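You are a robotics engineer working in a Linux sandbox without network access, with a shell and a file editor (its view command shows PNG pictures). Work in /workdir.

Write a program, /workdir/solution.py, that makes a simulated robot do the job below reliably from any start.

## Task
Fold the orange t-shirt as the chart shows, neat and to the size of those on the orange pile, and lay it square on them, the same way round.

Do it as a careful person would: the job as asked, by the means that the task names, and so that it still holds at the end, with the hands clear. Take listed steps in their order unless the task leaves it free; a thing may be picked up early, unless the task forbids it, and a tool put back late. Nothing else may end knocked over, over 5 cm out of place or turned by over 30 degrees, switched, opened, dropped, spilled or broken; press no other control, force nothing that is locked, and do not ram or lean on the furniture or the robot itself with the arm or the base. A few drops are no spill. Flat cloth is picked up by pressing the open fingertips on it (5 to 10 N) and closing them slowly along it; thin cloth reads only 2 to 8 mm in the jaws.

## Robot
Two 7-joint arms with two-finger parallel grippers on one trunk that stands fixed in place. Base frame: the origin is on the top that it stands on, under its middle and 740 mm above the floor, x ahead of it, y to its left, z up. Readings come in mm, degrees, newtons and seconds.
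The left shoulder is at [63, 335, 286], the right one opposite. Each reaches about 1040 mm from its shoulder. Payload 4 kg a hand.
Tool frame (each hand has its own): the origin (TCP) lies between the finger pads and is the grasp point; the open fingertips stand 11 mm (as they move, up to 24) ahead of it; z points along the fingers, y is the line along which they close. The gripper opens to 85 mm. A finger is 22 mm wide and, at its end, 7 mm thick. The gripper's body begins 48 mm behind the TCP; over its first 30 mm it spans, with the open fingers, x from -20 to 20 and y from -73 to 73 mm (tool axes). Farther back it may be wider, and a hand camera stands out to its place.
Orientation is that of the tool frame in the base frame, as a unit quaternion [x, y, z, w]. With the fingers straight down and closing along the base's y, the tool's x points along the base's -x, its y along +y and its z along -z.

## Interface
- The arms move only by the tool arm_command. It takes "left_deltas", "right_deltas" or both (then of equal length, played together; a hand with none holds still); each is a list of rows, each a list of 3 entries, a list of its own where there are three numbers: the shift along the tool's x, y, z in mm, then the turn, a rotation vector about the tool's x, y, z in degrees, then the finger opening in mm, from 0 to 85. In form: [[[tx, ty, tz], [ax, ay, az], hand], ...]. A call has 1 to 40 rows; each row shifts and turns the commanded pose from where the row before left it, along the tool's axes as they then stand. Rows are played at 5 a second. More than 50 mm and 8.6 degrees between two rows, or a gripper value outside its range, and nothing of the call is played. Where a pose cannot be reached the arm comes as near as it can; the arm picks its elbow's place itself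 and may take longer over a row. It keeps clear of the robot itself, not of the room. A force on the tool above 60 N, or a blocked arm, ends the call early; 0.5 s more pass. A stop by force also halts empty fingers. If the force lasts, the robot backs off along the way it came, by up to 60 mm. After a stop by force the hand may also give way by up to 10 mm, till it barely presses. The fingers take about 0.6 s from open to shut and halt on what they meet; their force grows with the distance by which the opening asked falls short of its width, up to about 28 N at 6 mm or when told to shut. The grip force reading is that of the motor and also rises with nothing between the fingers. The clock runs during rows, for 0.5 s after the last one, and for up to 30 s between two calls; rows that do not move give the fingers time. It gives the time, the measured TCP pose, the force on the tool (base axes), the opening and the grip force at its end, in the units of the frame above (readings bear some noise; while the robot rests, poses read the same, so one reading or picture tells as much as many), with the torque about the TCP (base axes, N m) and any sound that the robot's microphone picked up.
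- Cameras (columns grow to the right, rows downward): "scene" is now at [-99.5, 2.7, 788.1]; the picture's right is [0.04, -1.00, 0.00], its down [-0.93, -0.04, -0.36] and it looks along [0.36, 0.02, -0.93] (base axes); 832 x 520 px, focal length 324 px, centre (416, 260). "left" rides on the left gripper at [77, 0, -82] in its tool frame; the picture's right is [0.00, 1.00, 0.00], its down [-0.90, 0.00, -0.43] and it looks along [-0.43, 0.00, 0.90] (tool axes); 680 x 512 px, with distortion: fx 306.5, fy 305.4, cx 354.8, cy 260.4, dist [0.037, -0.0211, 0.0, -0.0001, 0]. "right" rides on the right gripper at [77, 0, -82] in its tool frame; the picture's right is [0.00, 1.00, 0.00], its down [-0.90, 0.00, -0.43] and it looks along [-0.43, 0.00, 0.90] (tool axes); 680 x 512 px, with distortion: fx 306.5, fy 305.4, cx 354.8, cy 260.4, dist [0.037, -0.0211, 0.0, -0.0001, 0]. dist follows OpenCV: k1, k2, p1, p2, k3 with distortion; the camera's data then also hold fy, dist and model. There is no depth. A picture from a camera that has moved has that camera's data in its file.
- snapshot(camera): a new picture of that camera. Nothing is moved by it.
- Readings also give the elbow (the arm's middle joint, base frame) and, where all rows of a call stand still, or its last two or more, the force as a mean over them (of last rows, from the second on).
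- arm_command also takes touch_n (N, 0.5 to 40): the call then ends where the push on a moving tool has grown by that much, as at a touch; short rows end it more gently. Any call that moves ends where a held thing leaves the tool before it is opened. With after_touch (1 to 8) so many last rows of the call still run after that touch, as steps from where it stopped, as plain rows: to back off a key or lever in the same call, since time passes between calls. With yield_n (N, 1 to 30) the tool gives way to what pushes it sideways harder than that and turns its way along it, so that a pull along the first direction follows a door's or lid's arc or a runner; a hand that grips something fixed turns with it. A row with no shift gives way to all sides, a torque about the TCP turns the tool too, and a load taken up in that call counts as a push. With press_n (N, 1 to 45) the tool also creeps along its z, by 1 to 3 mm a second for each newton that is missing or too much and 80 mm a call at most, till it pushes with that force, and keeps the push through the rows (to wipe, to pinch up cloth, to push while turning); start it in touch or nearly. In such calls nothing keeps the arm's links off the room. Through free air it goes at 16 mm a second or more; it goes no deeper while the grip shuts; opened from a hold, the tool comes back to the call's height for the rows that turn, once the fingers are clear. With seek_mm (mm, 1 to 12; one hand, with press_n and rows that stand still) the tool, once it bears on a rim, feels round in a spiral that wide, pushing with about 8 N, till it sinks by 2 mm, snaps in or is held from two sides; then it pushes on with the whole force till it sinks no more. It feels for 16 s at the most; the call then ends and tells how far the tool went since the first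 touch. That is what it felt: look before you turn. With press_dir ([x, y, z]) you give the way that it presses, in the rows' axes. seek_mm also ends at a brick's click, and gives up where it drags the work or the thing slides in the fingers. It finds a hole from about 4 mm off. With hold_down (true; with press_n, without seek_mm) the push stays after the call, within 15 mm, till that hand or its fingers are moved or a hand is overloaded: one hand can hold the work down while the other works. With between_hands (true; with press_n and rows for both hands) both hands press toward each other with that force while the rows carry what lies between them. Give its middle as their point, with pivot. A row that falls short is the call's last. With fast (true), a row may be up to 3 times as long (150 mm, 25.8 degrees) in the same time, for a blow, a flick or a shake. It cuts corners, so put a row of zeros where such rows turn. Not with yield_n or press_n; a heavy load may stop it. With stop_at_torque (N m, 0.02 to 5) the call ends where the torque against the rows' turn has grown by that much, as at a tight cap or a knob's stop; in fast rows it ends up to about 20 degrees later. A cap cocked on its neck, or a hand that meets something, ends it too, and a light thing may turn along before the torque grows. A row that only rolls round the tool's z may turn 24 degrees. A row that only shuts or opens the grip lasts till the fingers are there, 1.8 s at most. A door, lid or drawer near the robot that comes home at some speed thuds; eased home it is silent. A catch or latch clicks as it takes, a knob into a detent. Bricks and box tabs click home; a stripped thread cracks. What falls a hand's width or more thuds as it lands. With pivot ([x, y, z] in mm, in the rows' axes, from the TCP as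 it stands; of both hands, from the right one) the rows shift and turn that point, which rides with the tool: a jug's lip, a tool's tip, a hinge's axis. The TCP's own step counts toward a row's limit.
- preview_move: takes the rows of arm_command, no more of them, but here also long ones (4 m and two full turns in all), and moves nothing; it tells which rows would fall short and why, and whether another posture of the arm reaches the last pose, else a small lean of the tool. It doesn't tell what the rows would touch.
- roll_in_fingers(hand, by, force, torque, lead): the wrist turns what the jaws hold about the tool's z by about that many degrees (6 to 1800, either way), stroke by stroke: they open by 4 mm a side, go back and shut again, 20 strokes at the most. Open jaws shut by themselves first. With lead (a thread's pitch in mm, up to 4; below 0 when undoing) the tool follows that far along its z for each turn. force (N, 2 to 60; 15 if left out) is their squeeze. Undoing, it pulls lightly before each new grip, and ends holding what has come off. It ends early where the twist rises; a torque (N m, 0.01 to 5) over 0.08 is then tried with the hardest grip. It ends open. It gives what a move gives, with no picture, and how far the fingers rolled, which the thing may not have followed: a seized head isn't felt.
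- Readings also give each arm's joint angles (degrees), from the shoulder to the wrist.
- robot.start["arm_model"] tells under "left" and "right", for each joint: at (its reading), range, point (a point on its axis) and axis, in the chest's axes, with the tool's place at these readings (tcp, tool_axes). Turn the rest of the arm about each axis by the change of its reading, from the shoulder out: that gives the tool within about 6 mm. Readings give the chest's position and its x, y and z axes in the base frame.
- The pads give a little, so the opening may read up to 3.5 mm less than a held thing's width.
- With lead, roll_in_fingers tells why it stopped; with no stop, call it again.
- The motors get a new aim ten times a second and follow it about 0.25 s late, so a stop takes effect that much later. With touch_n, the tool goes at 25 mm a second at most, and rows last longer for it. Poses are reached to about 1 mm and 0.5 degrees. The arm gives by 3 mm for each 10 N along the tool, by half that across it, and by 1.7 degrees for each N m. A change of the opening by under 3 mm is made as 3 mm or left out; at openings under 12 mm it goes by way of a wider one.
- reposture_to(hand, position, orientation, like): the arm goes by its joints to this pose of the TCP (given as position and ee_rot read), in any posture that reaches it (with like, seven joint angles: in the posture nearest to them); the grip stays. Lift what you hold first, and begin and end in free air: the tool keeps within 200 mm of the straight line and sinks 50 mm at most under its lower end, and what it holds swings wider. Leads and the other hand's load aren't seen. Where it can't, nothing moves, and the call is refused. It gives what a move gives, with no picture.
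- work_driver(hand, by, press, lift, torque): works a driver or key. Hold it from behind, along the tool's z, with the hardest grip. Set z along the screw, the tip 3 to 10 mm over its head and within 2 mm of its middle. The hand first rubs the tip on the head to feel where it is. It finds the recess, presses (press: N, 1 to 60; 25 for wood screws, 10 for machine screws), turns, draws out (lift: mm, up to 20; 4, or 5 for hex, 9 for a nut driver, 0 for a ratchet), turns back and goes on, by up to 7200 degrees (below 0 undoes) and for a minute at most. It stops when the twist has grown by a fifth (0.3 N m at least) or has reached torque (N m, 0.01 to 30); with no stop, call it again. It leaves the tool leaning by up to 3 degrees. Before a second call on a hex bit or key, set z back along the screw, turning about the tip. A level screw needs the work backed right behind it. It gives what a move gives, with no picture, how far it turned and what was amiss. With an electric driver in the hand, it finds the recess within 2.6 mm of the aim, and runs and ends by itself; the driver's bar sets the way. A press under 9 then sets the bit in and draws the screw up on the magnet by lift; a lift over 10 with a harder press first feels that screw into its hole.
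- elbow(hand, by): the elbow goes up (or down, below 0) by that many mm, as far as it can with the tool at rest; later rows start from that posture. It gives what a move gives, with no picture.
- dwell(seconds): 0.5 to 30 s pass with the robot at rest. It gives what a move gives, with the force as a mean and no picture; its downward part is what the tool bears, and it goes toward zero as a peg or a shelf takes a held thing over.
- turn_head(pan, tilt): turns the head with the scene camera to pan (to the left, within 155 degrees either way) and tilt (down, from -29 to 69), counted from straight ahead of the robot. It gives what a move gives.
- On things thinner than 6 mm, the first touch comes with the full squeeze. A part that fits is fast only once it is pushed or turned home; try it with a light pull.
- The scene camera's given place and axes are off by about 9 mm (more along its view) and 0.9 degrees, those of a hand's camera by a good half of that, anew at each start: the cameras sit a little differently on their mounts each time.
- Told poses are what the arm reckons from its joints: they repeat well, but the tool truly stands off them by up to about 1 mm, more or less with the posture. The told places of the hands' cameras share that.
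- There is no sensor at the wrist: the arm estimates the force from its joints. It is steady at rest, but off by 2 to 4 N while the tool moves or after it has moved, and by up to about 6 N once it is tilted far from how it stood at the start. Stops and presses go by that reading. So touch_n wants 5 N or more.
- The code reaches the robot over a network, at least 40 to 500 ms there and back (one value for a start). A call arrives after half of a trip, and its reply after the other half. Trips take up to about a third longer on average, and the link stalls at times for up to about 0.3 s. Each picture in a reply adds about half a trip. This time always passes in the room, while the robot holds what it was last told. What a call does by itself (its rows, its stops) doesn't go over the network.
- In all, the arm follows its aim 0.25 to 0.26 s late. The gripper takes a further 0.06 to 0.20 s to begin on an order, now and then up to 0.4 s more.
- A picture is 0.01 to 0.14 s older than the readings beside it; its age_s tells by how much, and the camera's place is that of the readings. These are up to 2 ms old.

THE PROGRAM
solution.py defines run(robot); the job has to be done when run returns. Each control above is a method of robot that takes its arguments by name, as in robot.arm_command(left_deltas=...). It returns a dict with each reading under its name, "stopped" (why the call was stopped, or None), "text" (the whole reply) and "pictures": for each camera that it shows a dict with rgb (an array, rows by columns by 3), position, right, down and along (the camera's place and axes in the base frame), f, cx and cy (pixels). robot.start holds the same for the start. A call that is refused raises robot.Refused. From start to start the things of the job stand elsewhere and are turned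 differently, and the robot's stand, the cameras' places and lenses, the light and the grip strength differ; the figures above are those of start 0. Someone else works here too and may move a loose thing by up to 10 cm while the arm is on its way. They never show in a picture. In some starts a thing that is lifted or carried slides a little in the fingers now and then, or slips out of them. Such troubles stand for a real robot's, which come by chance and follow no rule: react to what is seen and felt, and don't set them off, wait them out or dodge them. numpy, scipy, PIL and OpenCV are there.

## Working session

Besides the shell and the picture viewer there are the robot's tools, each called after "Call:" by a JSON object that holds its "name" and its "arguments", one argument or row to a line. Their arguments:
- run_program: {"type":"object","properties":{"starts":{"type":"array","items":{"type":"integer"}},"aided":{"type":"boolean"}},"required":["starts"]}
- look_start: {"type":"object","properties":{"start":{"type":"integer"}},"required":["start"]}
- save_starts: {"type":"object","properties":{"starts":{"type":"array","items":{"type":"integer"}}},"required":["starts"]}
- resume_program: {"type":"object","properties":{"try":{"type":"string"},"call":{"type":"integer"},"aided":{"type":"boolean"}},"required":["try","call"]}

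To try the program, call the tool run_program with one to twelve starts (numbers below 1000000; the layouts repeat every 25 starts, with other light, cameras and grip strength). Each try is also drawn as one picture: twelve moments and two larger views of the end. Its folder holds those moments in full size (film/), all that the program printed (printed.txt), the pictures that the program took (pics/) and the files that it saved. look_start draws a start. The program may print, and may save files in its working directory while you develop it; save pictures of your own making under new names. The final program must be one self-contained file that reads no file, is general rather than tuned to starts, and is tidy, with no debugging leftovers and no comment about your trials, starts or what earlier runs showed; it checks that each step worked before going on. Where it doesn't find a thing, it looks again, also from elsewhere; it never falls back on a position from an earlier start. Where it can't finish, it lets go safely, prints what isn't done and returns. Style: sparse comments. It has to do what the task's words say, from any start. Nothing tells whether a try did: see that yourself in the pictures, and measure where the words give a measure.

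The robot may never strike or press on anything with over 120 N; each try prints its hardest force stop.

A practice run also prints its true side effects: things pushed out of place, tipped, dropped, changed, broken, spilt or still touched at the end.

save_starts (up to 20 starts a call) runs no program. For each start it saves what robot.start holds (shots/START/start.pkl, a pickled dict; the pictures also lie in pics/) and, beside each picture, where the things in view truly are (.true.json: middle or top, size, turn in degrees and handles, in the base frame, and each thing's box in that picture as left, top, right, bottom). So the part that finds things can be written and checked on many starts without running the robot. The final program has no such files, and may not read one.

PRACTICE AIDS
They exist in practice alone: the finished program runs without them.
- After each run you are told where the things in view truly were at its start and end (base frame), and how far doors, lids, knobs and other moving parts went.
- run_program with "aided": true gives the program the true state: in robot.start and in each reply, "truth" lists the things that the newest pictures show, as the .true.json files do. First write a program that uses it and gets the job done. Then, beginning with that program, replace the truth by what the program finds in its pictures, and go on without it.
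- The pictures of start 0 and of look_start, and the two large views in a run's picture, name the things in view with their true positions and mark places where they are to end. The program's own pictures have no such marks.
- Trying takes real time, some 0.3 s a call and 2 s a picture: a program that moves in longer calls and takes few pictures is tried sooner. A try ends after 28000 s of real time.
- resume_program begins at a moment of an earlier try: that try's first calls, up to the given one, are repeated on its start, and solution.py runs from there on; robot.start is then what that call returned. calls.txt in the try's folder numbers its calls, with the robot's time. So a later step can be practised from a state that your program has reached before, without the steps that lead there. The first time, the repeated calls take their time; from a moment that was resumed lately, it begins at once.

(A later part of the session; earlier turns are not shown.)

```bash
cd /workdir && cat dev/job.py
```

```text
# ---------------------------------------------------------------- the job

def placed(views, error, z):
    """Where the pixels that go with each view lie on the level z, given the camera's error."""
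    return np.array([View(view.picture, error).ground(pixels, z) for view, pixels in views])


class Job:
    def __init__(self, robot):
        self.robot, self.arms = robot, Arms(robot)
        self.errors, self.tries = {camera: np.zeros(6) for camera in ("scene", *HANDS)}, 0

    def look(self, camera):
        reply = self.robot.snapshot(camera=camera)
        self.last = reply  # DEV
        return View(reply["pictures"][camera], self.errors[camera])

    @staticmethod
    def parked():
        places = {h: vec(380, 1.45 * SHOULDER[h][1], 330) for h in HANDS}
        return {h: np.r_[p, heading(h, p) + 180, 0, 0] for h, p in places.items()}

    def park(self):
        goals = self.parked()
        if all(norm(self.arms.pose[h][:3] - goals[h][:3]) < 15 for h in HANDS):
            return
        if not self.arms.travel(goals, hold=PARKED):
            raise Failed("the arms could not get out of the way")
        self.arms.unwind()

    def overhead(self, hand, point, turn):
        """A picture by that hand, turned that far from its easiest pose."""
        yaw = heading(hand, point) + 180 + turn
        self.arms.travel({**self.parked(), hand: np.r_[point - 45 * way(yaw), 320, yaw, 0, 0]}, {hand: 85.}, ROUGHLY)
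        return self.look(hand)

    def find_shirt(self):
        for pan in (0, -35, 35):
            self.robot.turn_head(pan=pan, tilt=69)
            view = self.look("scene")
            hem = find_hem(view)
            edge = hem and front_edge(view, np.r_[POSTS, hull(hem.outline)])
            if edge:
                return view, hem, edge
        raise Failed("the loose shirt's hem and the table's edge were not found")

    def view_pile(self, guess):
        """Two opposite views of the pile, each with the pixel of its print; None where there is no pile."""
        self.hand, views = min(HANDS, key=lambda h: norm(guess - SHOULDER[h][:2])), []
        for turn in (-90, 90, -60, 120):
            view = self.overhead(self.hand, guess, turn)
            pile = find_pile(view, 35., guess)
            if pile:
                views.append((view, view.pixels(raised(pile.mark, 35.))))
                guess = pile.frame.origin
            if len(views) == 2:
                return views
            if not views and turn > 0:
                return None

    def search_pile(self, scene, hem, edge):
        """Tries the other orange patches, of which the trunk may hide much."""
        patches = [p for p in scene.outlines(30., 1200.) if depth_in(hem.outline, p.mean(0)) < -20]
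        patches.sort(key=lambda p: -area(p) / max(edge.local(p.mean(0))[0], 200))
        while patches:
            near = [norm(p.mean(0) - patches[0].mean(0)) < 230 for p in patches]
            guess = cv2.minEnclosingCircle(np.vstack([p for p, k in zip(patches, near) if k]).astype(np.float32))[0]
            patches = [p for p, k in zip(patches, near) if not k]
            views = self.view_pile(vec(*guess))
            if views:
                return views
        raise Failed("the pile was not found")

    def measure_pile(self, views):
        error = self.errors[self.hand]
        mark = placed(views, error, self.top).mean(0)
        a, b = (find_pile(View(view.picture, error), self.top - 8, mark) for view, _ in views)
        frame = Frame((a.frame.origin + b.frame.origin) / 2, angle(a.frame.u + b.frame.u))
        self.pile = Folded(frame, (a.length + b.length) / 2, (a.width + b.width) / 2, mark)
        self.crease = self.pile.width / 2 + 2

    def view_hem(self, hand, hem):
        """Views by that hand from different sides, each with the pixels of the hem's corners."""
        middle, line = hem.corners.mean(0), hem.corners[1] - hem.corners[0]
        square, views = np.clip((angle(line) - 90 - heading(hand, middle)) % 180, 45, 135), []
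        for turn, shift in ((square, 80), (square, -80), (square - 180, -80), (-100, 0), (100, 0)):
            view = self.overhead(hand, middle + shift * unit(line), turn)
            seen = find_hem(view)
            if seen and norm(seen.corners - hem.corners).max() < 70:
                views.append((view, view.pixels(raised(seen.corners, 3.))))
            if len(views) == 3:
                break
        log('   hem views', hand, len(views))  # DEV
        if not views:
            raise Failed("the hem's corners were not seen from above")
        return views

    def survey(self):
        """Finds the things and corrects the cameras: all their views have to agree with each other."""
        self.park()
        scene, hem, edge = self.find_shirt()
        piles = self.search_pile(scene, hem, edge)
        hems = {h: self.view_hem(h, hem) for h in sorted(HANDS, key=lambda h: h != self.hand)}
        hems["scene"] = [(scene, scene.pixels(raised(hem.corners, 3.)))]
        doubt = np.r_[np.outer((.6, .6, 1), (7, 7, 12, .7, .7, .7)).ravel(), 20]

        def split(x):
            return dict(zip(hems, x[:18].reshape(3, 6))), 40 + x[18]

        def misfit(x):
            errors, top = split(x)
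            groups = np.vstack([placed(hems[c], errors[c], 3.) for c in hems]), placed(piles, errors[self.hand], top)
            return np.concatenate([*((group - group.mean(0)).ravel() for group in groups), x / doubt])

        fit = least_squares(misfit, np.zeros(19))
        self.errors, self.top = split(fit.x)
        log('   misfit', np.round(np.sqrt((fit.fun[:-19] ** 2).mean()), 2))  # DEV
        self.measure_pile(piles)
        scene = View(scene.picture, self.errors["scene"])
        self.hem = find_hem(scene)
        on_table = np.r_[POSTS, hull(self.hem.outline), self.pile_corners(0.)[:, :2]]
        self.edge = front_edge(scene, on_table) or edge
        clutter = self.clutter(scene)
        self.table = Table(self.edge, on_table, self.pile, clutter, scene.place)
        self.table_args = self.edge, on_table, self.pile, clutter, scene.place  # DEV
        log_survey(self, scene, piles, hems, self.hem.corners, clutter)  # DEV
        self.side, self.first, self.second = plan_sides(self.table, self.arms, self.hem, self.crease)

    def pile_corners(self, z, margin=0.):
        return raised(box_corners(self.pile, margin), z)

    def clutter(self, scene):
        """Other coloured things, the chart's drawings among them, are taken to stand upright about that height."""
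        points = []
        for patch in scene.outlines(150., 150., View.coloured):
            point = patch.mean(0)
            behind = scene.ground(scene.pixels(raised(point, 150.)), 0.)
            known = depth_in(self.hem.outline, behind) > -40 or norm(behind - self.pile.frame.origin) < 230
            if area(patch) < 8000 and not known and self.edge.local(behind)[0] > 0 and norm(point) < 800:
                points.append(point)
                if capsule_gap(raised(point, 280.)[None], np.zeros(1), self.arms.obstacles + TRUNK).min() > 10:
                    self.arms.obstacles.append((raised(point, 0.), raised(point, 270.), 62))
        return points

    def without_pile(self, view):
        return view.blanked(np.r_[self.pile_corners(0., 14.), self.pile_corners(self.top, 14.)])

    def watch(self):
        """A new picture of the table, with the hands out of the way."""
        self.park()
        self.scene = self.without_pile(self.look("scene"))
        return self.scene

    def outline(self):
        """The shirt's outline, bridged where the camera post hides it."""
        loops = self.watch().outlines(4., 12000.)
        if not loops:
            raise Failed("the shirt is not to be seen")
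        loop = min(loops, key=lambda o: norm(o.mean(0) - self.frame.at(240)))
        return along(loop[(abs(loop[:, 1]) > 42) | (loop[:, 0] > 112)], 2.)

    def note(self, tag): log_truth(tag, self.last), log_view(tag, View(self.last['pictures']['scene'], self.errors['scene']))  # DEV
    def locate_spread(self, side):
        """Finds the shirt anew; gives its outline in its own frame. A failed try may have left that side awry."""
        loop = self.outline()
        self.frame = find_spread(loop, self.frame, side * (self.tries == 0))
        return self.frame.local(loop)

    def locate_strip(self, folded=(-1, 1)):
        """The same for a shirt with those sides folded in."""
        loop = self.outline()
        self.frame = find_strip(loop, self.frame, folded, self.crease)
        return self.frame.local(loop)

    def hover(self, move):
        """Brings the hands over the grips, and makes sure that the shirt has not been moved meanwhile."""
        poses = self.arms.hover(move)
        grid = spots(move.grips).mean(0) + lattice(*[np.arange(-300, 301, 4)] * 2)
        was, now = (view.sample(view.orange(), grid, 0.) > .5 for view in (self.scene, self.without_pile(self.look("scene"))))
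        log('   moved', (now & ~ndimage.binary_dilation(was, iterations=3)).sum())  # DEV
        if (now & ~ndimage.binary_dilation(was, iterations=3)).sum() > 120 and self.tries < 2:
            raise Failed("the shirt has been moved")
        return poses

    def play(self, move, step):
        self.arms.take(move, self.hover(move), step)
        self.arms.lay(move, step)

    def loose_hem(self):
        view = self.watch()
        hem = find_hem(view) or find_hem(view, 7) or find_hem(view, 12)
        if hem is None:
            raise Failed("the hem's corners are not to be seen")
        return hem

    def spread(self):
        hem = self.loose_hem()
        stop = plan_spread(self.arms, hem, self.first)[1]
        if stop:
            self.play(spreading(hem, stop, partly=True), 36.)
            hem = self.loose_hem()
            self.note('stop')  # DEV
        self.play(spreading(hem, self.first), 36.)
        self.frame = self.first
        points = self.locate_spread(self.side)
        self.note('flat'); log('spread', I(np.ptp(points, axis=0)), I(area(points) / 1000), I(self.first.local(self.frame.at(240))))  # DEV
        if np.ptp(points[:, 0]) < LENGTH - 45 or area(points) < .65 * area(OUTLINE):
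            raise Failed("the shirt does not lie flat")

    def on_table(self, points, side):
        """Moves points in from that side of the shirt as far as they hang over the table's edge."""
        over = (14 - self.edge.local(self.frame.world(points))[:, 0]).clip(0)
        return points - np.outer(over / max(abs(self.frame.v @ self.edge.u), .5), vec(0, side))

    def fold_side(self, side):
        points, crease = self.locate_spread(side), self.crease
        sleeve = self.on_table(points[abs(points[:, 0] - SLEEVE[0]) < 22], side)
        points = self.on_table(vec((20, border(points, 1, side, 20, 120)(20)), sleeve[(side * sleeve[:, 1]).argmax()]), side)
        log('side', side, I(self.frame.origin), I(self.frame.degrees), I(points))  # DEV
        if (side * points[:, 1]).min() < crease:
            raise Failed("a side of the shirt is out of reach")
        self.play(side_fold(self.frame, points, side, crease, 5. * (side != self.side)), 25.)
        points = self.frame.local(self.outline())
        self.note('drag' if side == self.side else 'strip')  # DEV
        flank = [side * border(points, 1, side, u - 30, u + 30)(u) for u in (40, 160, 280, 410)]
        log('crease', I(flank))  # DEV
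        if max(flank) > crease + 35:
            raise Failed("a side of the shirt is not folded in")

    def slide(self, goal, folded=(-1, 1)):
        """Slides the shirt, which has those sides folded in, to the goal."""
        self.locate_strip(folded)
        move = strip_slide(self.frame, goal, self.crease)
        self.arms.push(move, self.hover(move))
        self.frame = goal
        self.locate_strip(folded)
        self.note('half' if len(folded) == 1 else 'moved')  # DEV
        log('slid', I(goal.local(self.frame.at(vec(0, LENGTH)))))  # DEV
        if norm(goal.at(vec(0, LENGTH)) - self.frame.at(vec(0, LENGTH))).max() > (25, 35, 60)[self.tries]:
            raise Failed("the shirt did not come along")

    def fold_hem(self):
        self.locate_strip()
        place, pull = plan_hem(self.table, self.arms, self.frame, self.crease)
        if apart(place, self.frame):
            self.slide(place)
        points = self.locate_strip()
        frame = self.frame
        log('strip', [I(border(points, 1, s, u - 30, u + 30)(u)) for s in (-1, 1) for u in (40, 160, 280, 410)], log_neck(frame, points))  # DEV
        if points[:, 0].max() < 330:
            raise Failed("the shirt does not lie at its full length")
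        v = vec(*[border(points, 1, side, 10, 90)(20) - 20 * side for side in (-1, 1)])
        points = np.c_[np.clip([border(points, 0, -1, .85 * at - 22, .85 * at + 22)(at) for at in v], -15, 25), v]
        log('hem', I(points))  # DEV
        expected = shoulders_after(frame, pull)
        move = hem_fold(frame, points, pull, expected)
        self.arms.take(move, self.hover(move), 24.)
        if min(self.arms.held()) < (1.7, 1.7, 1)[self.tries]:
            raise Failed("a layer of the hem stayed on the table")
        self.arms.carry(move, 24., stop=-2)
        shoulders = expected
        with suppress(Failed):
            shoulders = find_shoulders([self.look(h) for h in HANDS], expected)
        log_truth('lift', self.last)  # DEV
        log('shoulders', pull, I(expected.local(shoulders.origin)), I(shoulders.degrees - frame.degrees))  # DEV
        self.arms.lay(hem_fold(frame, points, pull, shoulders), 22., start=-2)
        self.frame = Frame(shoulders.at(-107), shoulders.degrees)

    def view_folded(self):
        """The folded shirt from above, and its outline in its own frame."""
        self.watch()
        view = self.without_pile(self.overhead(self.hand, self.frame.origin, (0., 50., -50.)[self.tries]))
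        self.seen = view; log_truth('pack', self.last)  # DEV
        loops = view.outlines(12., 25000.)
        if not loops:
            raise Failed("the folded shirt is not to be seen")
        loop = min(loops, key=lambda o: norm(o.mean(0) - self.frame.origin))
        box = fit_box(loop, self.frame.degrees)
        if max(abs(box.length - self.pile.length - 15), abs(box.width - self.pile.width - 10)) > 50:
            raise Failed("the shirt is not folded to the pile's size")
        self.frame = box.frame
        return box, box.frame.local(loop)

    def bring_round(self):
        """Slides the folded shirt to where the hands can take it well."""
        box, _ = self.view_folded()
        log_view('pack0', self.seen, box.frame, 12.); log('folded', I(box.frame.origin), I(box.frame.degrees), I([box.length, box.width]))  # DEV
        place, self.end = plan_lift(self.table, self.arms, box, self.pile, self.top)
        if apart(place, box.frame):
            move = pack_slide(box.frame, place)
            self.arms.push(move, self.hover(move))
            self.frame = place

    def stack(self):
        self.park()
        views = self.view_pile(self.pile.frame.origin)
        if not views:
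            raise Failed("the pile is gone")
        self.measure_pile(views)
        log('pile', I(self.pile.frame.origin), round(self.pile.frame.degrees, 1), I([self.pile.length, self.pile.width]))  # DEV
        box, points = self.view_folded()
        frame, v = facing(box.frame, self.end), vec(-84, 84)
        ends = vec(*[border(self.end * points, 0, 1, at - 12, at + 12)(at) for at in v])
        # The hem may hide the shoulders, which slope away from the collar.
        shortest = np.minimum(ends, box.length / 2 - .45 * (abs(v) - COLLAR_TIP) * (self.end > 0))
        pins = np.c_[shortest - (51 if self.end > 0 else 42) - 4 * self.tries, v]
        move = transfer(frame, pins, min((ends - pins[:, 0]).max() + 8, 76), facing(self.pile.frame, self.end), self.top)
        log('pack', I(box.frame.origin), I(box.frame.degrees), I([box.length, box.width]), I(ends), I(pins), I(move.bite))  # DEV
        self.n = getattr(self, 'n', 0) + 1  # DEV
        log_view(f'pack{self.n}', self.seen, box.frame, 12., frame.world(np.r_[pins, np.c_[ends, v]]))  # DEV
        self.park()
        self.arms.take(move, self.hover(move), 26.)
        views, patch = [self.look(h) for h in HANDS], lattice(np.arange(-10, 32, 2), np.arange(-30, 31, 2))
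        left = [lying(views, frame.world(pin + patch), 3.).mean() for pin in pins]
        held = self.arms.held()
        log('left behind', np.round(left, 2), held); log_truth('up', self.last)  # DEV
        [(log_view(f'up{self.n}{h[0]}', w, box.frame, 3., frame.world(pins)), cv2.imwrite(f'o_raw{self.n}{h[0]}.png', w.rgb[..., ::-1])) for h, w in zip(HANDS, views)]  # DEV
        if max(left) > (.3, .3, .6)[self.tries] or min(held) < (3.5, 3.5, 2.5)[self.tries]:
            raise Failed("a layer of the shirt stayed on the table")
        self.arms.carry(move, 26., stop=-4)
        self.robot.dwell(seconds=1)
        peek(self, 'hang')  # DEV
        self.arms.hook = lambda: peek(self, 'laid')  # DEV
        self.arms.lay(move, 22., start=-4)

    def inspect(self):
        self.park()
        pile = self.pile
        view = self.overhead(self.hand, pile.frame.origin, (0., 60., -60.)[self.tries])
        top = find_pile(view, self.top + 18, pile.frame.origin)
        log_truth('end', self.last); log_view('end', view, self.pile.frame, self.top + 18, self.pile_corners(0.))  # DEV
        log('end', top and (I(self.pile.frame.local(top.frame.origin)), round(wrap(top.frame.degrees - self.pile.frame.degrees), 1), I([top.length, top.width]), I(self.pile.frame.local(top.mark) - self.pile.frame.local(self.pile.mark))))  # DEV
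        if self.tries == 0: log_stereo(self)  # DEV
        self.park()
        if not top or abs(pile.frame.local(box_corners(top)) - pile.frame.local(box_corners(pile))).max() > 25:
            raise Failed("the shirt does not lie square on the pile")

    def attempt(self, step, *args):
        """A step that fails is undone, as far as the hands still hold it, and begun again with a new look."""
        if checkpoint(self, step.__name__ + str(args[-1:])): return  # DEV
        for self.tries in range(3):
            try:
                return step(*args)
            except Failed:
                log('RETRY', step.__name__, __import__('sys').exc_info()[1])  # DEV
                self.arms.put_back()
                if self.tries == 2:
                    raise

    def work(self):
        self.attempt(self.survey)
        self.attempt(self.spread)
        self.attempt(self.fold_side, self.side)
        if apart(self.first, self.second):
            self.attempt(self.slide, self.second, [self.side])
        self.attempt(self.fold_side, -self.side)
        self.attempt(self.fold_hem)
        self.attempt(self.bring_round)
        self.attempt(self.stack)
        self.attempt(self.inspect)


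def run(robot):
    VAR.update(PER.get(round(robot.start['pictures']['scene']['f'], 2), {})); log('VAR', VAR)  # DEV
    job = Job(robot)
    if VAR.get('exec'): return exec(open(VAR['exec']).read(), globals(), locals())  # DEV
    try:
        job.work()
    except (Failed, robot.Refused) as trouble:
        print("Not done:", trouble)
        log('FAILED', trouble)  # DEV
        job.arms.let_go()
        with suppress(Failed, robot.Refused):
            job.park()
```

```bash
cd /workdir && cat dev/plan.py
```

```text
# ---------------------------------------------------------------- the moves

POSTS, POST_RADII = vec((60, 330), (60, -330), (0, 0)), vec(52, 52, 44)
# The fingers' opening at an edge, and how far inside that edge the cloth is then held.
BITE, GATHER = 36., 25.


def edge_grips(frame, points, inward, z):
    """One finger comes down beyond the cloth's edge and one on it."""
    closing = frame.degrees + inward
    return [Grip(raised(p + (GATHER - BITE / 2) * way(closing), z), closing, 10.) for p in frame.world(points)]


def scooping(frame, pins, inward, bite, lean, track, onward):
    z = 2 + (bite / 2 + 7) * np.sin(np.radians(lean))
    return Move([Grip(raised(p, z), frame.degrees + inward, 10.) for p in frame.world(pins)], bite, track, onward, lean)


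def spots(grips):
    return np.array([grip.point[:2] for grip in grips])


def swing(start, goal, v, z):
    """Keys that take cloth, hanging from the points v of a frame, round the trunk to another frame."""
    turn, keys = wrap(goal.degrees - start.degrees), []
    for share in np.linspace(0, 1, 5):
        x, y = start.origin + share * (goal.origin - start.origin)
        room = (abs(v).max() + 145) ** 2 - (y - POSTS[:, 1]) ** 2
        if share < 1:
            x = max([x, *(POSTS[room > 0, 0] + np.sqrt(room[room > 0]))])
        keys.append(Key(raised(Frame((x, y), start.degrees + share * turn).at(0., v), z), share * turn))
    return keys


def spreading(hem, place, partly=False):
    """Lifts the shirt by its hem till it hangs free, and lays it down from the collar on; partly: with that end heaped."""
    start = Frame(hem.corners.mean(0), angle(hem.corners[1] - hem.corners[0]) - 90)
    grips = [Grip(raised(p, 4.), start.degrees + 90, 12.) for p in hem.corners + 24 * hem.inward]
    v = vec(-168, 168)
    ahead, width, descent = (310, .75, [(310, 330)]) if partly else (465, 1, [(440, 430), (345, 325)])
    track = [Key(raised(spots(grips), 200.), 0.), *swing(start, Frame(place.at(ahead), place.degrees), width * v, 490.)]
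    track += [Key(raised(place.at(u, v), z), track[-1].turn) for u, z in (*descent, (175, 160), (17, 14))]
    return Move(grips, 40., track)


def side_fold(frame, points, side, crease, beneath=0.):
    """Takes a point near the hem and one of the sleeve over a crease; the sleeve lands on what lies beneath."""
    grips = edge_grips(frame, points, -90 * side, 4.)
    across = frame.at(points[:, 0], side * (2 * crease + vec(33, 32)) - points[:, 1]) - spots(grips)
    arc = ((.125, .275, 0), (.5, .425, 0), (.85, .25, 13), (1, 0, vec(20, 20 + beneath)))
    track = [Key(raised(spots(grips) + k * across, rise * norm(across) + z), 0.) for k, rise, z in arc]
    return Move(grips, BITE, track, -side * frame.v)


def sliding(frame, goal, points, z):
    """Pressed together at these points, all layers go along the table as one."""
    start, turn = frame.world(points), wrap(goal.degrees - frame.degrees)
    shift, track = (goal.world(points) - start).mean(0), []
    for share in np.linspace(0, 1, int(abs(turn) / 25) + 2)[1:]:
        between = Frame(start.mean(0) + share * shift, frame.degrees + share * turn)
        track.append(Key(raised(between.world(points - points.mean(0)), z), share * turn))
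    return Move([Grip(raised(p, z), frame.degrees + 90, 60.) for p in start], 20., track)


def strip_slide(frame, goal, crease):
    """Each hand takes the flank that leads, so that the cloth is drawn rather than pushed."""
    u = vec(50, 385)
    return sliding(frame, goal, np.c_[u, np.copysign(crease - 24, frame.local(goal.at(u))[:, 1])], 11.)


def pack_slide(frame, goal):
    return sliding(frame, goal, vec((-10, -78), (-10, 78)), 20.)


def shoulders_after(frame, pull):
    return Frame(frame.at(SHOULDER_LINE - pull), frame.degrees)


def hem_fold(frame, points, pull, shoulders):
    """Raises the hem so high that the shirt slides back by pull, and lays it just short of the shoulders."""
    gather, short = 30, 26
    v, top = points[:, 1], 220 - gather + 1.05 * (pull - 75)
    track = [Key(raised(frame.at(u, v), z), 0.) for u, z in ((gather - 15, 30), (0, top / 2), (20, top))]
    track += [Key(raised(shoulders.at(u - short - gather, v - v.mean()), z), wrap(shoulders.degrees - frame.degrees))
              for u, z in ((-180, 200), (-87, 158), (-20, 80), (0, 30))]
    return scooping(frame, points + vec(gather, 0), 0, gather + 8., 8., track, shoulders.u)


def transfer(frame, pins, bite, pile, top):
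    """Lifts the folded shirt by two points of the end ahead and lays it on the pile with the other face up."""
    u, v = pins.T
    track = [Key(raised(frame.at(u - back, v), z), 0.) for back, z in ((42, 100), (105, 190))]
    v, descent = 1.04 * v, ((218, 190), (123, 125), (38, 60), (-4, 24))
    track += swing(Frame(frame.at(u.mean() - 150), frame.degrees),
                   Frame(pile.at(u.mean() - descent[0][0] - 5), pile.degrees + 180), v, top + 245)
    track += [Key(raised(pile.at(u - back, -v), top + z), track[-1].turn) for back, z in descent]
    return scooping(frame, pins, 180, bite, 16., track, pile.u)


# ---------------------------------------------------------------- where to fold

# From this cost on, the arms can hardly follow a move.
AWKWARD = 2500.


def apart(a, b):
    return norm(a.at(vec(0, 240)) - b.at(vec(0, 240))).max() > 1


def facing(frame, end):
    """The frame with that end ahead: 1 is the collar's, -1 the fold's."""
    return Frame(frame.origin, frame.degrees + 90 * (1 - end))


def rectangle(back, front, half):
    return vec((front, half), (front, -half), (back, -half), (back, half))


class Table:
    """Maps of the distance from the front edge, the trunk, what the trunk hides, and all that is taken."""
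    STEP, REACH = 5., 1300.

    def __init__(self, edge, on_table, pile, clutter, eye):
        self.grid = lattice(*[np.arange(-self.REACH, self.REACH + 1, self.STEP)] * 2)
        local, known = edge.local(self.grid), edge.local(on_table)
        self.inside = local[..., 0]
        self.trunk = (norm(self.grid[..., None, :] - POSTS) - POST_RADII).min(-1)
        shadows = []
        for post in POSTS[:2]:
            u, v = np.moveaxis(Frame(post, angle(post - eye[:2])).local(self.grid), -1, 0)
            shadows.append(np.hypot(u.clip(None, 0), v) - (52 + .23 * u).clip(52, 110))
        self.seen = np.min([*shadows, np.hypot((self.grid[..., 0] - 70).clip(0), self.grid[..., 1]) - 38], axis=0)
        self.free = np.min([
            self.trunk, *shadows, known[:, 0].max() + 90 - local[..., 0],
            known[:, 1].max() + 55 - local[..., 1], local[..., 1] - known[:, 1].min() + 55,
            (abs(pile.frame.local(self.grid)) - vec(pile.length, pile.width) / 2).max(-1) - 24,
            *(norm(self.grid - point) - 130 for point in clutter)], axis=0)

    def read(self, field, points):
        i = np.rint((points + self.REACH) / self.STEP).astype(int).clip(0, len(field) - 1)
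        return field[i[..., 0], i[..., 1]]

    def plans(self, crease):
        """Promising plans with their costs, best first."""
        centres = self.grid[::2, ::2][((self.free > 85) & (self.inside > 90) & (self.trunk < 450))[::2, ::2]]
        frames = [Frame(-LENGTH / 2 * way(degrees), degrees) for degrees in np.arange(0, 360, 4)]

        def lack(field, wanted, points):
            return np.array([((wanted - self.read(field, centres[:, None] + f.world(points))).clip(0) ** 2).sum(-1)
                             for f in frames])

        def cramped(points):
            hidden = lack(self.seen, 15, np.r_[points, vec((LENGTH, 55), (LENGTH - 15, 0), (LENGTH, -55))])
            return .3 * lack(self.trunk, 65, points) + .003 * lack(self.trunk, 170, points) + .3 * hidden

        def overlap(outline):
            depth = depth_in(outline, lattice(*[np.arange(-400, 601, 10)] * 2))
            posts = np.array([f.local(POSTS - centres[:, None]) for f in frames])
            depth = ndimage.map_coordinates(depth, np.moveaxis(posts / 10 + 40, -1, 0), order=1, cval=-99)
            return 3 * ((POST_RADII + depth).clip(0) ** 2).sum(-1) + .5 * lack(self.free, 2, along(outline, 55.))

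        flat, found = overlap(OUTLINE), []
        for side in (1, -1):
            near, far = (vec((20, HALF_WIDTH), SLEEVE) * vec(1, s) for s in (side, -side))
            fold = vec((50, crease), (385, crease), (0, 80)) * vec(1, side)
            first = flat + lack(self.inside, 20, near) + lack(self.inside, 110, vec((0, 0), (LENGTH, 0)))
            first += .02 * lack(self.inside, HALF_WIDTH, vec((0, 0), (LENGTH, 0))) + cramped(near)
            second = overlap(np.c_[OUTLINE[:, 0], side * np.minimum(side * OUTLINE[:, 1], crease)])
            second += lack(self.inside, 12, np.r_[fold, far + vec((-10, 0), (-15, 37 * side))])
            second += .1 * lack(self.inside, 14, far) + cramped(np.r_[far, fold])
            held = np.array([centres[:, None] + f.world(fold[:2]) for f in frames])
            for i in np.argsort(second.min(1))[:50]:
                j = (second[i] + .2 * first[i].clip(0, 500)).argmin()
                far = (norm(held - held[i, j]) ** 2).sum(-1)
                total = first + .002 * far + 30 * (far > 0) + .03 * norm(np.diff(held - held[i, j], axis=-2))[..., 0] ** 2
                k, m = np.unravel_index(total.argmin(), total.shape)
                pair = [Frame(frames[a].origin + centres[b], frames[a].degrees) for a, b in ((k, m), (i, j))]
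                found.append((second[i, j] + total[k, m], side, *pair))
        distinct = []
        for plan in sorted(found, key=lambda plan: plan[0]):
            if all(plan[1] != other[1] or abs(wrap(plan[3].degrees - other[3].degrees)) > 7 for other in distinct):
                distinct.append(plan)
        return distinct[:10]

    def places(self, frame, outline):
        """Different frames, with their costs, to which a shirt of that outline can be slid."""
        middle, rim = outline.mean(0), along(outline - outline.mean(0), 45.)
        cloth, shifts = np.r_[rim, rim * vec(1, .3)], lattice(*[np.arange(-280, 281, 20)] * 2).reshape(-1, 2)

        def lack(turn, share, wishes):
            points = share * shifts[:, None] + Frame(frame.world(middle), frame.degrees + share * turn).world(cloth)
            return sum(k * ((least - self.read(field, points)).clip(0) ** 2).sum(-1) for k, field, least in wishes)

        at_end = (1, self.inside, 22), (.07, self.seen, 15), (.015, self.trunk, 60), (.7, self.free, 5)
        on_way = (.3, self.inside, -20), (.3, self.free, -15), (1, self.trunk, 0)
        found = [(.4 * lack(0, 0, at_end[:3])[0], frame)]
        for turn in range(-120, 121, 10):
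            cost = 20 + .05 * norm(shifts) + .15 * abs(turn) + lack(turn, 1, at_end)
            cost += sum(lack(turn, share, on_way) for share in (.25, .5, .75))
            for _ in range(5):
                i, turned = cost.argmin(), Frame((0, 0), frame.degrees + turn)
                found.append((cost[i], Frame(frame.world(middle) + shifts[i] - turned.world(middle), turned.degrees)))
                cost[norm(shifts - shifts[i]) < 55] = np.inf
        return found[:1] + sorted(found[1:], key=lambda place: place[0])[:70]


def easiest(arms, options):
    """Of options (cost, choice, weighted moves), the least cost and its choice: rehearsed roughly, then in full."""
    def rough(option):
        return option[0] + sum(k * arms.holds(move._replace(track=move.track[::-2]), 1)[0][0] for k, move in option[2])

    if not options:
        raise Failed("there is no room to fold the shirt")
    _t = _time.time()  # DEV
    bounds, best = [rough(option) for option in options], (np.inf, None)
    for i in np.argsort(bounds)[:12]:
        if bounds[i] + 15 < best[0]:
            cost, _, moves = options[i]
            best = min(best, (cost + sum(k * arms.choose(move)[0] for k, move in moves), i))
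    o = options[best[1]]; log('plan', len(options), 'prior', I(o[0]), 'rough', I(bounds[best[1]]), [I(arms.choose(m)[0]) for _, m in o[2]], '%.0f s' % (_time.time() - _t), *[I(np.r_[f.origin, f.degrees]) if isinstance(f, Frame) else f for f in o[1]], 'stay' if best[1] == 0 else '', 'BEST')  # DEV
    return best[0], options[best[1]][1]


def plan_spread(arms, hem, place):
    """The cost of spreading the loose shirt there, and the frame at which the hands have to change corners, if any."""
    options = [(arms.choose(spreading(hem, place))[0], None)]
    if options[0][0] > AWKWARD:
        for stop in (Frame(place.at(u), place.degrees) for u in (0, 50)):
            laid = Hem(stop.at(0., vec(-HALF_WIDTH, HALF_WIDTH)), way(stop.degrees + vec(45, -45)), None)
            options.append((AWKWARD + arms.choose(spreading(hem, stop, True))[0] + arms.choose(spreading(laid, place))[0], stop))
    log('   spread', I([o[0] for o in options]), I(np.r_[place.origin, place.degrees]), 'BEST') if len(options) > 1 else 0  # DEV
    return min(options, key=lambda option: option[0])


def plan_sides(table, arms, hem, crease):
    """The side that is folded first, and the shirt's frames for that fold and for the other one."""
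    points, options = vec((20, HALF_WIDTH), SLEEVE), []
    for cost, side, first, second in table.plans(crease):
        moves = [side_fold(frame, points * vec(1, s), s, crease) for frame, s in ((first, side), (second, -side))]
        moves += [strip_slide(first, second, crease)] * int(apart(first, second))
        cost += .3 * plan_spread(arms, hem, first)[0]
        options.append((cost, (side, first, second), [(.3, move) for move in moves]))
    return easiest(arms, options)[1]


def plan_hem(table, arms, frame, crease):
    """The frame for the hem's fold, and how far that fold pulls the shirt."""
    points, options = vec((0, 20 - crease), (0, crease - 20)), []
    for (cost, place), pull in product(table.places(frame, rectangle(-15, SHOULDER_LINE, crease)), (75., 120.)):
        moves = [(1, hem_fold(place, points, pull, shoulders_after(place, pull)))]
        moves += [(.3, strip_slide(frame, place, crease))] * int(apart(frame, place))
        options.append((cost + .5 * pull, (place, pull), moves))
    return easiest(arms, options)[1]


def plan_lift(table, arms, box, pile, top):
    """The frame from which the folded shirt is best taken to the pile, and by which end."""
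    places = table.places(box.frame, rectangle(-box.length / 2 - 5, box.length / 2 + 10, box.width / 2))

    def by(end):
        options = []
        for cost, place in places:
            moves = [(1, transfer(facing(place, end), vec((64, -84), (64, 84)), 59., facing(pile.frame, end), top))]
            moves += [(.3, pack_slide(box.frame, place))] * int(apart(box.frame, place))
            options.append((cost + AWKWARD * (end < 0), (place, end), moves))
        return easiest(arms, options)

    best = by(1)
    return (best if best[0] < AWKWARD else min(best, by(-1), key=lambda found: found[0]))[1]
```

```bash
cd /workdir && cat dev/motion.py dev/vision.py
```

```text
"""Folds the loose orange t-shirt as the chart shows and lays it on the orange pile."""
from collections import namedtuple
from contextlib import suppress
from itertools import product

import cv2
import numpy as np
from scipy import ndimage
from scipy.optimize import least_squares
from scipy.sparse.csgraph import dijkstra
from scipy.spatial.transform import Rotation
from scipy.stats import siegelslopes


class Failed(Exception):
    """A step did not work."""


# ---------------------------------------------------------------- geometry (mm, degrees)

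def vec(*a):
    return np.array(a, float)


def norm(v):
    return np.linalg.norm(v, axis=-1)


def unit(v):
    return np.asarray(v, float) / np.maximum(norm(v), 1e-9)[..., None]


def way(degrees):
    return np.stack([np.cos(np.radians(degrees)), np.sin(np.radians(degrees))], -1)


def angle(v):
    return np.degrees(np.arctan2(v[..., 1], v[..., 0]))


def wrap(degrees):
    return (degrees + 180) % 360 - 180


def left_of(v):
    return vec(-v[1], v[0])


def raised(points, z):
    points = np.asarray(points, float)[..., :2]
    return np.concatenate([points, np.broadcast_to(z, points.shape[:-1])[..., None]], -1)


def lattice(first, second):
    return np.stack(np.meshgrid(first, second, indexing="ij"), -1).astype(float)


class Frame:
    """On the table: u runs toward a shirt's collar, v to the left of that."""

    def __init__(self, origin, degrees):
        self.origin, self.degrees = np.array(origin[:2], float), float(degrees)
        self.u = way(self.degrees)
        self.v = left_of(self.u)

    def at(self, u, v=0.):
        return self.origin + np.multiply.outer(u, self.u) + np.multiply.outer(v, self.v)

    def world(self, points):
        return self.at(*np.moveaxis(np.asarray(points, float), -1, 0))

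    def local(self, points):
        d = np.asarray(points)[..., :2] - self.origin
        return np.stack([d @ self.u, d @ self.v], -1)


# ---------------------------------------------------------------- arm model
# A hand pose is [x, y, z of the fingertips, yaw, lean x, lean y]. At zero lean the fingers point
# down; they close across the yaw's direction, and the camera stands out on the opposite side.

HANDS = ("left", "right")
SHOULDER = {"left": vec(60, 330, 286), "right": vec(60, -330, 286)}
UPPER_ARM, FOREARM, WRIST_TO_TIP, TCP_TO_TIP = 421., 314., 333., 23.
# Spheres (x, y, z from the fingertips, radius) in tool axes; the last one is the wrist.
HAND_BALLS = np.array([
    [0, 0, -22, 24], [0, 30, -68, 30], [0, -30, -68, 30], [0, 0, -108, 45], [77, 0, -113, 32],
    [0, 0, -165, 45], [52, 24, -198, 33], [52, -24, -198, 33], [0, 0, -255, 46], [0, 0, -333, 54]], float)
ARM_RADII, ELBOW = np.r_[HAND_BALLS[:, 3], 46, 46, 50, 62, 62, 62, 64], 13
# Capsules (end, end, radius): the arms' columns and shoulders, then the camera post.
TRUNK = [((60, y, low), (60, y, 290), r) for y in (330, -330) for low, r in ((0, 55), (270, 64))]
TRUNK += [((0, 0, 0), (0, 0, 25), 50), ((0, 0, 85), (45, 0, 85), 27),
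          ((0, 0, 100), (-140, 0, 740), 24), ((-120, 0, 780), (-120, 0, 800), 80)]
LEANS = lattice(*[np.arange(-80, 81, 10)] * 2).reshape(-1, 2)
LEANS = LEANS[norm(LEANS) < 84]


def tool_axes(pose):
    flat = pose.reshape(-1, 6)
    lean = Rotation.from_rotvec(np.radians(np.c_[flat[:, 5], -flat[:, 4], 0 * flat[:, 4]]))
    c, s = way(flat[:, 3]).T
    upright = np.stack([-c, -s, 0 * c, -s, c, 0 * c, 0 * c, 0 * c, 0 * c - 1], -1).reshape(-1, 3, 3)
    return (lean.as_matrix() @ upright).reshape(pose.shape[:-1] + (3, 3))


def wrist_of(pose):
    return pose[..., :3] - WRIST_TO_TIP * tool_axes(pose)[..., 2]


def heading(hand, point):
    inward = -30 if hand == "left" else 30
    return wrap(angle(point[..., :2] - SHOULDER[hand][:2]) - inward) + inward


def arm_shape(hand, pose):
    """Spheres along the arm with its elbow up, and by how much it oversteps its joint ranges."""
    axes = tool_axes(pose)
    balls = pose[..., None, :3] + HAND_BALLS[:, :3] @ np.swapaxes(axes, -1, -2)
    wrist, shoulder = balls[..., -1, :], SHOULDER[hand]
    reach = wrist - shoulder
    span, ahead = norm(reach), unit(reach)
    up = unit(vec(0, 0, 1) - ahead * ahead[..., 2:])
    held = span.clip(150, 734)[..., None]
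    along = (held ** 2 + UPPER_ARM ** 2 - FOREARM ** 2) / (2 * held)
    elbow = shoulder + along * ahead + np.sqrt((UPPER_ARM ** 2 - along ** 2).clip(0)) * up
    forearm = unit(wrist - elbow)
    bend = np.degrees(np.arccos((forearm * axes[..., 2]).sum(-1).clip(-1, 1)))
    hinge = np.cross(forearm, axes[..., 2]) + .3 * np.cross(up, ahead)
    roll = pose[..., 3] - heading(hand, wrist) - 180
    roll += wrap(angle((hinge[..., None] * axes[..., [1, 0]]).sum(-2) * vec(-1, 1)) - roll)
    # An arm that reaches past the other one's column has to pass in front of it.
    tip_past, wrist_past = (-np.sign(shoulder[1]) * p[..., 1] - 330 for p in (pose, wrist))
    share = (tip_past / (tip_past - wrist_past).clip(1)).clip(0, 1)
    behind = (150 - pose[..., 0] - share * (wrist[..., 0] - pose[..., 0])) * (tip_past / 40).clip(0, 1)
    over = np.stack([3 * (254 - span), span - 712, 3 * (bend - 106), 1.5 * (abs(roll) - 155),
                     130 - norm(reach[..., :2]), behind], -1)
    links = [wrist + (elbow - wrist) * k for k in (.25, .5, .75, 1)]
    links += [elbow + (shoulder - elbow) * k for k in (.22, .44, .66)]
    return np.concatenate([balls, np.stack(links, -2)], -2), over


def capsule_gap(balls, radii, capsules):
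    a, b = (np.array([c[i] for c in capsules], float) for i in (0, 1))
    d = balls[..., None, :] - a
    k = ((d * (b - a)).sum(-1) / ((b - a) ** 2).sum(-1)).clip(0, 1)
    gap = norm(d - k[..., None] * (b - a)) - radii[:, None] - [c[2] for c in capsules]
    return gap.reshape(balls.shape[:-2] + (-1,))


def arm_strain(hand, pose, obstacles, spare=0.):
    balls, over = arm_shape(hand, pose)
    n = len(HAND_BALLS) + 2
    near = 14 + spare - np.concatenate([capsule_gap(balls[..., :n, :], ARM_RADII[:n], TRUNK + obstacles),
                                        capsule_gap(balls[..., n:, :], ARM_RADII[n:] + 14, TRUNK[-2:])], -1)
    low = 8 + ARM_RADII[3:n] - balls[..., 3:n, 2]
    return balls, np.concatenate([over + spare * vec(2, 1, 1, 2, 0, 0), near, low], -1).clip(0)


def pair_strain(a, b, spare=0.):
    square = (a * a).sum(-1)[..., None] + (b * b).sum(-1)[..., None, :] - 2 * a @ np.swapaxes(b, -1, -2)
    gap = np.sqrt(square.clip(0)) - ARM_RADII[:, None] - ARM_RADII
    return (20 + spare - gap).clip(0).reshape(gap.shape[:-2] + (-1,))


def strain(poses, obstacles, spare=0.):
    a, left = arm_strain("left", poses[..., :6], obstacles, spare)
    b, right = arm_strain("right", poses[..., 6:], obstacles, spare)
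    return np.concatenate([left, right, pair_strain(a, b, spare)], -1)


# ---------------------------------------------------------------- vision

# The flat shirt, in a frame at the middle of its hem; side is always the sign of v on the side meant.
LENGTH, SHOULDER_LINE, HALF_WIDTH, COLLAR_TIP, SLEEVE = 480., 468., 176., 54., vec(365, 262)
OUTLINE = vec((0, HALF_WIDTH), (287, HALF_WIDTH), (287, 215), SLEEVE, (415, 205), (LENGTH, COLLAR_TIP))
OUTLINE = np.r_[OUTLINE, OUTLINE[::-1] * vec(1, -1)]


class View:
    """A picture with its camera; error is the mount's shift (mm) and turn (degrees) in camera axes."""

    def __init__(self, picture, error=np.zeros(6)):
        self.picture, self.rgb = picture, np.ascontiguousarray(picture["rgb"])
        axes = np.array([picture["right"], picture["down"], picture["along"]], float).T
        self.place = np.array(picture["position"], float) + axes @ error[:3]
        self.axes = axes @ Rotation.from_rotvec(error[3:], degrees=True).as_matrix()
        self.focal = vec(picture["f"], picture.get("fy", picture["f"]))
        self.centre = vec(picture["cx"], picture["cy"])
        self.dist = np.array(picture.get("dist", np.zeros(5)), float)

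    def pixels(self, points):
        d = (np.asarray(points, float) - self.place) @ self.axes
        p = d[..., :2] / d[..., 2:].clip(1)
        r2 = (p * p).sum(-1, keepdims=True)
        k1, k2, p1, p2, k3 = self.dist
        q = p * (1 + r2 * (k1 + r2 * (k2 + r2 * k3)) + 2 * (p @ vec(p2, p1))[..., None]) + r2 * vec(p2, p1)
        return np.where(r2 < 3, q * self.focal + self.centre, -1e3)

    def ground(self, pixels, z):
        p = ((np.asarray(pixels, float) - self.centre) / self.focal).reshape(-1, 1, 2)
        p = cv2.undistortPoints(p, np.eye(3), self.dist).reshape(-1, 2)
        rays = np.c_[p, np.ones(len(p))] @ self.axes.T
        hits = self.place + rays * ((z - self.place[2]) / rays[:, 2:].clip(None, -1e-3))
        return hits[:, :2].reshape(np.shape(pixels))

    def sample(self, image, grid, z):
        """The image at a grid of points on the level z; zero outside the picture."""
        p = self.pixels(raised(grid, z)).astype(np.float32)
        return cv2.remap(image, p[..., 0], p[..., 1], cv2.INTER_LINEAR)

    def orange(self):
        """Above 0.5 on orange cloth."""
        r, g, b = np.moveaxis(cv2.GaussianBlur(self.rgb.astype(np.float32), (0, 0), .7), -1, 0)
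        return ((r - g) / (r + g + 12) / .44).clip(0, 1) * (b < .62 * r + 8)

    def cloth(self, grid, z):
        """1 on orange cloth, -1 on anything light, 0 where black fingers or the picture's rim hide it."""
        red = self.rgb[..., 0].astype(np.float32)
        light = self.sample(cv2.erode(red, np.ones((7, 7))), grid, z) > .6 * np.percentile(red, 80)
        return np.where(self.sample(self.orange(), grid, z) > .5, 1., -1. * light)

    def coloured(self):
        """Above 0.5 on anything of a strong colour."""
        rgb = cv2.GaussianBlur(self.rgb.astype(np.float32), (0, 0), 1.)
        return np.ptp(rgb, axis=-1) / (rgb.max(-1) + 30) * 1.15

    def blanked(self, points):
        """Paints over what lies within these points' hull."""
        self.rgb = cv2.fillConvexPoly(self.rgb.copy(), np.int32(hull(self.pixels(points))), (90, 90, 90))
        return self

    def outlines(self, z, least, measure=orange):
        """The orange patches' outlines on the level z, largest first."""
        fine = cv2.resize(measure(self), None, fx=2, fy=2, interpolation=cv2.INTER_LINEAR) > .5
        contours = cv2.findContours(fine.astype(np.uint8), cv2.RETR_EXTERNAL, cv2.CHAIN_APPROX_NONE)[0]
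        shapes = [self.ground((c[:, 0] - .5) / 2, z) for c in contours if len(c) > 40]
        return [evenly(s) for s in sorted(shapes, key=area, reverse=True) if least < area(s) < 3e5]


def area(outline):
    return cv2.contourArea(outline.astype(np.float32))


def hull(outline):
    return cv2.convexHull(outline.astype(np.float32))[:, 0].astype(float)


def depth_in(outline, points):
    """How far inside the outline each point lies; below zero outside."""
    contour = outline.astype(np.float32)
    depths = [cv2.pointPolygonTest(contour, (float(x), float(y)), True) for x, y in points.reshape(-1, 2)]
    return np.reshape(depths, points.shape[:-1])


def along(polygon, step):
    loop = np.vstack([polygon, polygon[:1]])
    run = np.r_[0, np.cumsum(norm(np.diff(loop, axis=0)))]
    return np.stack([np.interp(np.arange(0, run[-1], step), run, column) for column in loop.T], -1)


def evenly(outline):
    """Smoothed, anticlockwise, with a point every 2 mm."""
    loop = along(ndimage.gaussian_filter1d(outline, 1.5, axis=0, mode="wrap"), 2.)
    return loop if cv2.contourArea(loop.astype(np.float32), True) > 0 else loop[::-1]


def fit_line(points):
    """A point on the line and its direction, heedless of strays."""
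    dx, dy, x, y = cv2.fitLine(points.astype(np.float32), cv2.DIST_WELSCH, 3, .01, .01).ravel()
    return vec(x, y), vec(dx, dy)


def crossing(a, b):
    return a[0] + a[1] * (left_of(b[1]) @ (b[0] - a[0])) / (left_of(b[1]) @ a[1])


def corners(loop, wavy, reach=30):
    """Sharp corners whose sides are no more wavy than that: (point, inward direction, place along the outline)."""
    before, after = np.roll(loop, reach, 0) - loop, np.roll(loop, -reach, 0) - loop
    opening = (angle(before) - angle(after)) % 360
    found = []
    for i in np.flatnonzero((opening == ndimage.minimum_filter1d(opening, 41, mode="wrap")) & (opening < 122)):
        sides = [loop[(i + s * np.arange(5, reach + 6)) % len(loop)] for s in (-1, 1)]
        lines = [fit_line(s) for s in sides]
        bow = max(abs((s - p) @ left_of(d)).max() for s, (p, d) in zip(sides, lines))
        point = crossing(*lines)
        if bow < wavy and norm(point - loop[i]) < 8 + wavy:
            found.append((point, unit(unit(before[i]) + unit(after[i])), 2. * i))
    return found


# The hem's corners as the wearer's right and left one, and the directions from them into the cloth.
Hem = namedtuple("Hem", "corners inward outline")


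def find_hem(view, wavy=4):
    found = []
    for loop in view.outlines(3., 40000.):
        for a, b in product(corners(loop, wavy), repeat=2):
            span, run = norm(a[0] - b[0]), (b[2] - a[2]) % (2. * len(loop))
            if 280 < span < 390 and run < 1.2 * span:
                found.append((abs(span - 335) + abs(run - 350), Hem(vec(b[0], a[0]), vec(b[1], a[1]), loop)))
    return min(found, key=lambda f: f[0])[1] if found else None


def find_neck(loop, expected):
    """The frame at the middle between the collar's tips; of all notches, the one most like the expected."""
    bulges = np.sort(cv2.convexHull(loop.astype(np.float32), returnPoints=False).ravel())
    found = []
    for i, j in zip(bulges, np.roll(bulges, -1)):
        arc = loop[np.arange(i, i + (j - i) % len(loop) + 1) % len(loop)]
        neck = Frame((arc[0] + arc[-1]) / 2, angle(arc[-1] - arc[0]) - 90)
        shift, turn = norm(neck.origin - expected.origin), abs(wrap(neck.degrees - expected.degrees))
        if 70 < norm(arc[-1] - arc[0]) < 135 and 7 < -neck.local(arc)[:, 0].min() < 45 and shift < 190 and turn < 45:
            found.append((shift + 3 * turn, neck))
    if found:
        return min(found, key=lambda f: f[0])[1]
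    # With one tip bent over, the other one still stands out.
    u, v = max(expected.local(loop), key=lambda point: point[0] - .1 * abs(point[1]))
    if abs(u) > 70 or abs(abs(v) - COLLAR_TIP) > 40:
        raise Failed("the shirt's collar is not to be seen")
    return Frame(expected.at(u, v - np.sign(v) * COLLAR_TIP), expected.degrees)


def border(points, axis, sign, low, high):
    """The outermost coordinate `axis` of an outline, as a line in the other one from low to high."""
    bands = [points[abs(points[:, 1 - axis] - at) < 2.5] for at in np.arange(low, high, 4.)]
    rim = [band[(sign * band[:, axis]).argmax()][[1 - axis, axis]] for band in bands if len(band)]
    if len(rim) < 4:
        raise Failed("an edge of the shirt is not where it should be")
    x, y = np.transpose(rim)
    return np.poly1d(tuple(siegelslopes(y, x)))


def front_edge(view, on_table):
    """The longest straight border, light inside, that has all the given points inside."""
    grid = on_table.mean(0) + lattice(*[np.arange(-700, 701, 4)] * 2)
    grey = view.sample(view.rgb.astype(np.float32).mean(-1), grid, 0.)
    plain = ndimage.minimum_filter((grey > 0) & (view.sample(view.orange(), grid, 0.) < .4), 9)
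    fall = -np.stack(np.gradient(ndimage.gaussian_filter(np.log(grey + 4), 1.2)), -1)
    steep = norm(fall)
    ridge = plain & (steep > .02) & (steep > .8 * ndimage.maximum_filter(steep, 3))
    points, directions = grid[ridge], angle(fall[ridge])
    best = np.zeros(len(points), bool)
    for degrees in np.arange(0, 360, .7):
        offsets = points @ way(degrees)
        fits = (abs(wrap(directions - degrees)) < 15) & (offsets > (on_table @ way(degrees)).max())
        if fits.sum() > best.sum():
            counts = np.convolve(np.bincount((offsets[fits] // 4 + 400).astype(int)), [1, 1, 1])
            fits &= abs(offsets - (counts.argmax() - 400.5) * 4) < 6
            best = max(best, fits, key=np.sum)
    if best.sum() < 120:
        return None
    point, direction = fit_line(points[best])
    inward = left_of(direction) * np.sign(left_of(direction) @ (on_table.mean(0) - point))
    return Frame(point, angle(inward))


def find_spread(loop, expected, side):
    """The spread shirt's frame, from its neck, its hem and, unless side is 0, the flank on that side."""
    neck = find_neck(loop, Frame(expected.at(LENGTH), expected.degrees))
    degrees = expected.degrees if abs(wrap(neck.degrees - expected.degrees)) < 15 else neck.degrees
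    frame = Frame(neck.origin - LENGTH * way(degrees), degrees)
    for _ in range(3):
        points = frame.local(loop)
        middle = side and side * (max(side * border(points, 1, side, *u)(20) for u in ((20, 120), (40, 240))) - HALF_WIDTH)
        origin = frame.at(border(points, 0, -1, -70, 70)(0), middle)
        frame = Frame(origin, angle(neck.origin - origin))
    return frame


def find_strip(loop, expected, sides, crease):
    """The shirt's frame, from its hem and the creases on those sides."""
    middle = sum(border(expected.local(loop), 1, side, 20, 430) - side * crease for side in sides) / len(sides)
    frame = Frame(expected.at(0., middle(0)), expected.degrees + np.degrees(np.arctan(middle[1])))
    return Frame(frame.at(border(frame.local(loop), 0, -1, -70, 70)(0)), frame.degrees)


def lying(views, grid, z):
    """Where one view shows cloth and none the bare table."""
    votes = np.array([view.cloth(grid, z) for view in views])
    log_votes(votes)  # DEV
    return (votes.max(0) > 0) & (votes.min(0) >= 0)


def find_shoulders(views, expected):
    """The frame in the middle of the shoulders' line."""
    grid = lattice(np.arange(-130, 90), np.arange(-170, 171))
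    mask = ndimage.binary_opening(lying(views, expected.world(grid), 5.), iterations=2)
    contours = cv2.findContours(mask.astype(np.uint8), cv2.RETR_EXTERNAL, cv2.CHAIN_APPROX_NONE)[0]
    if not contours:
        raise Failed("the shoulders are not to be seen")
    points = max(contours, key=cv2.contourArea)[:, 0, ::-1] + grid[0, 0]
    front = points[:, 0].max()
    middle = np.mean([border(points, 1, side, front - 85, front - 35)(front - 45) for side in (-1, 1)])
    ends = vec(*[border(points, 0, 1, middle + v - 12, middle + v + 12)(middle + v) for v in (-76, 76)]) - 2
    slant = np.degrees(np.arctan((ends[1] - ends[0]) / 152))
    return Frame(expected.at(ends.mean(), middle), expected.degrees - np.clip(slant, -6, 6))


# A folded shirt: its frame stands in the middle, mark is the middle of its round print.
Folded = namedtuple("Folded", "frame length width mark")


def box_corners(box, margin=0.):
    return box.frame.world((vec(box.length, box.width) / 2 + margin) * vec((1, 1), (1, -1), (-1, -1), (-1, 1)))


def fit_box(loop, degrees):
    rim = along(hull(loop), 2.)
    box = Frame(rim.mean(0), degrees)
    for _ in range(2):
        ends = [border(box.local(rim), 0, sign, -70, 70) for sign in (-1, 1)]
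        flanks = [border(box.local(rim), 1, sign, -80, 80) for sign in (-1, 1)]
        slant = np.degrees(np.arctan((sum(flanks)[1] - sum(ends)[1]) / 4))
        box = Frame(box.at(sum(ends)(0) / 2, sum(flanks)(0) / 2), box.degrees + slant)
    return Folded(box, (ends[1] - ends[0])(0), (flanks[1] - flanks[0])(0), None)


def find_print(view, rim, z):
    """The middle of the round print inside a convex outline."""
    grid = lattice(*[np.arange(low, high, 1.5) for low, high in zip(rim.min(0), rim.max(0))])
    inside = cv2.fillConvexPoly(np.zeros(grid.shape[:2], np.uint8), np.int32((rim - grid[0, 0]) / 1.5)[:, ::-1], 1)
    room = 1.5 * ndimage.distance_transform_edt(inside & (view.sample(view.orange(), grid, z) < .5))
    return grid[room > .7 * room.max()].mean(0) if 35 < room.max() < 65 else None


def find_pile(view, z, near):
    """The top shirt's print lies toward its fold end."""
    for loop in sorted(view.outlines(z, 22000.), key=lambda o: norm(o.mean(0) - near)):
        rim = hull(loop)
        middle, sides, degrees = cv2.minAreaRect(rim.astype(np.float32))
        boxy = 160 < min(sides) and max(sides) < 320 and area(rim) > .86 * np.prod(sides)
        mark = find_print(view, rim, z) if boxy else None
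        if mark is not None:
            return fit_box(loop, degrees + 90 * round(wrap(angle(middle - mark) - degrees) / 90))._replace(mark=mark)
    return None
```

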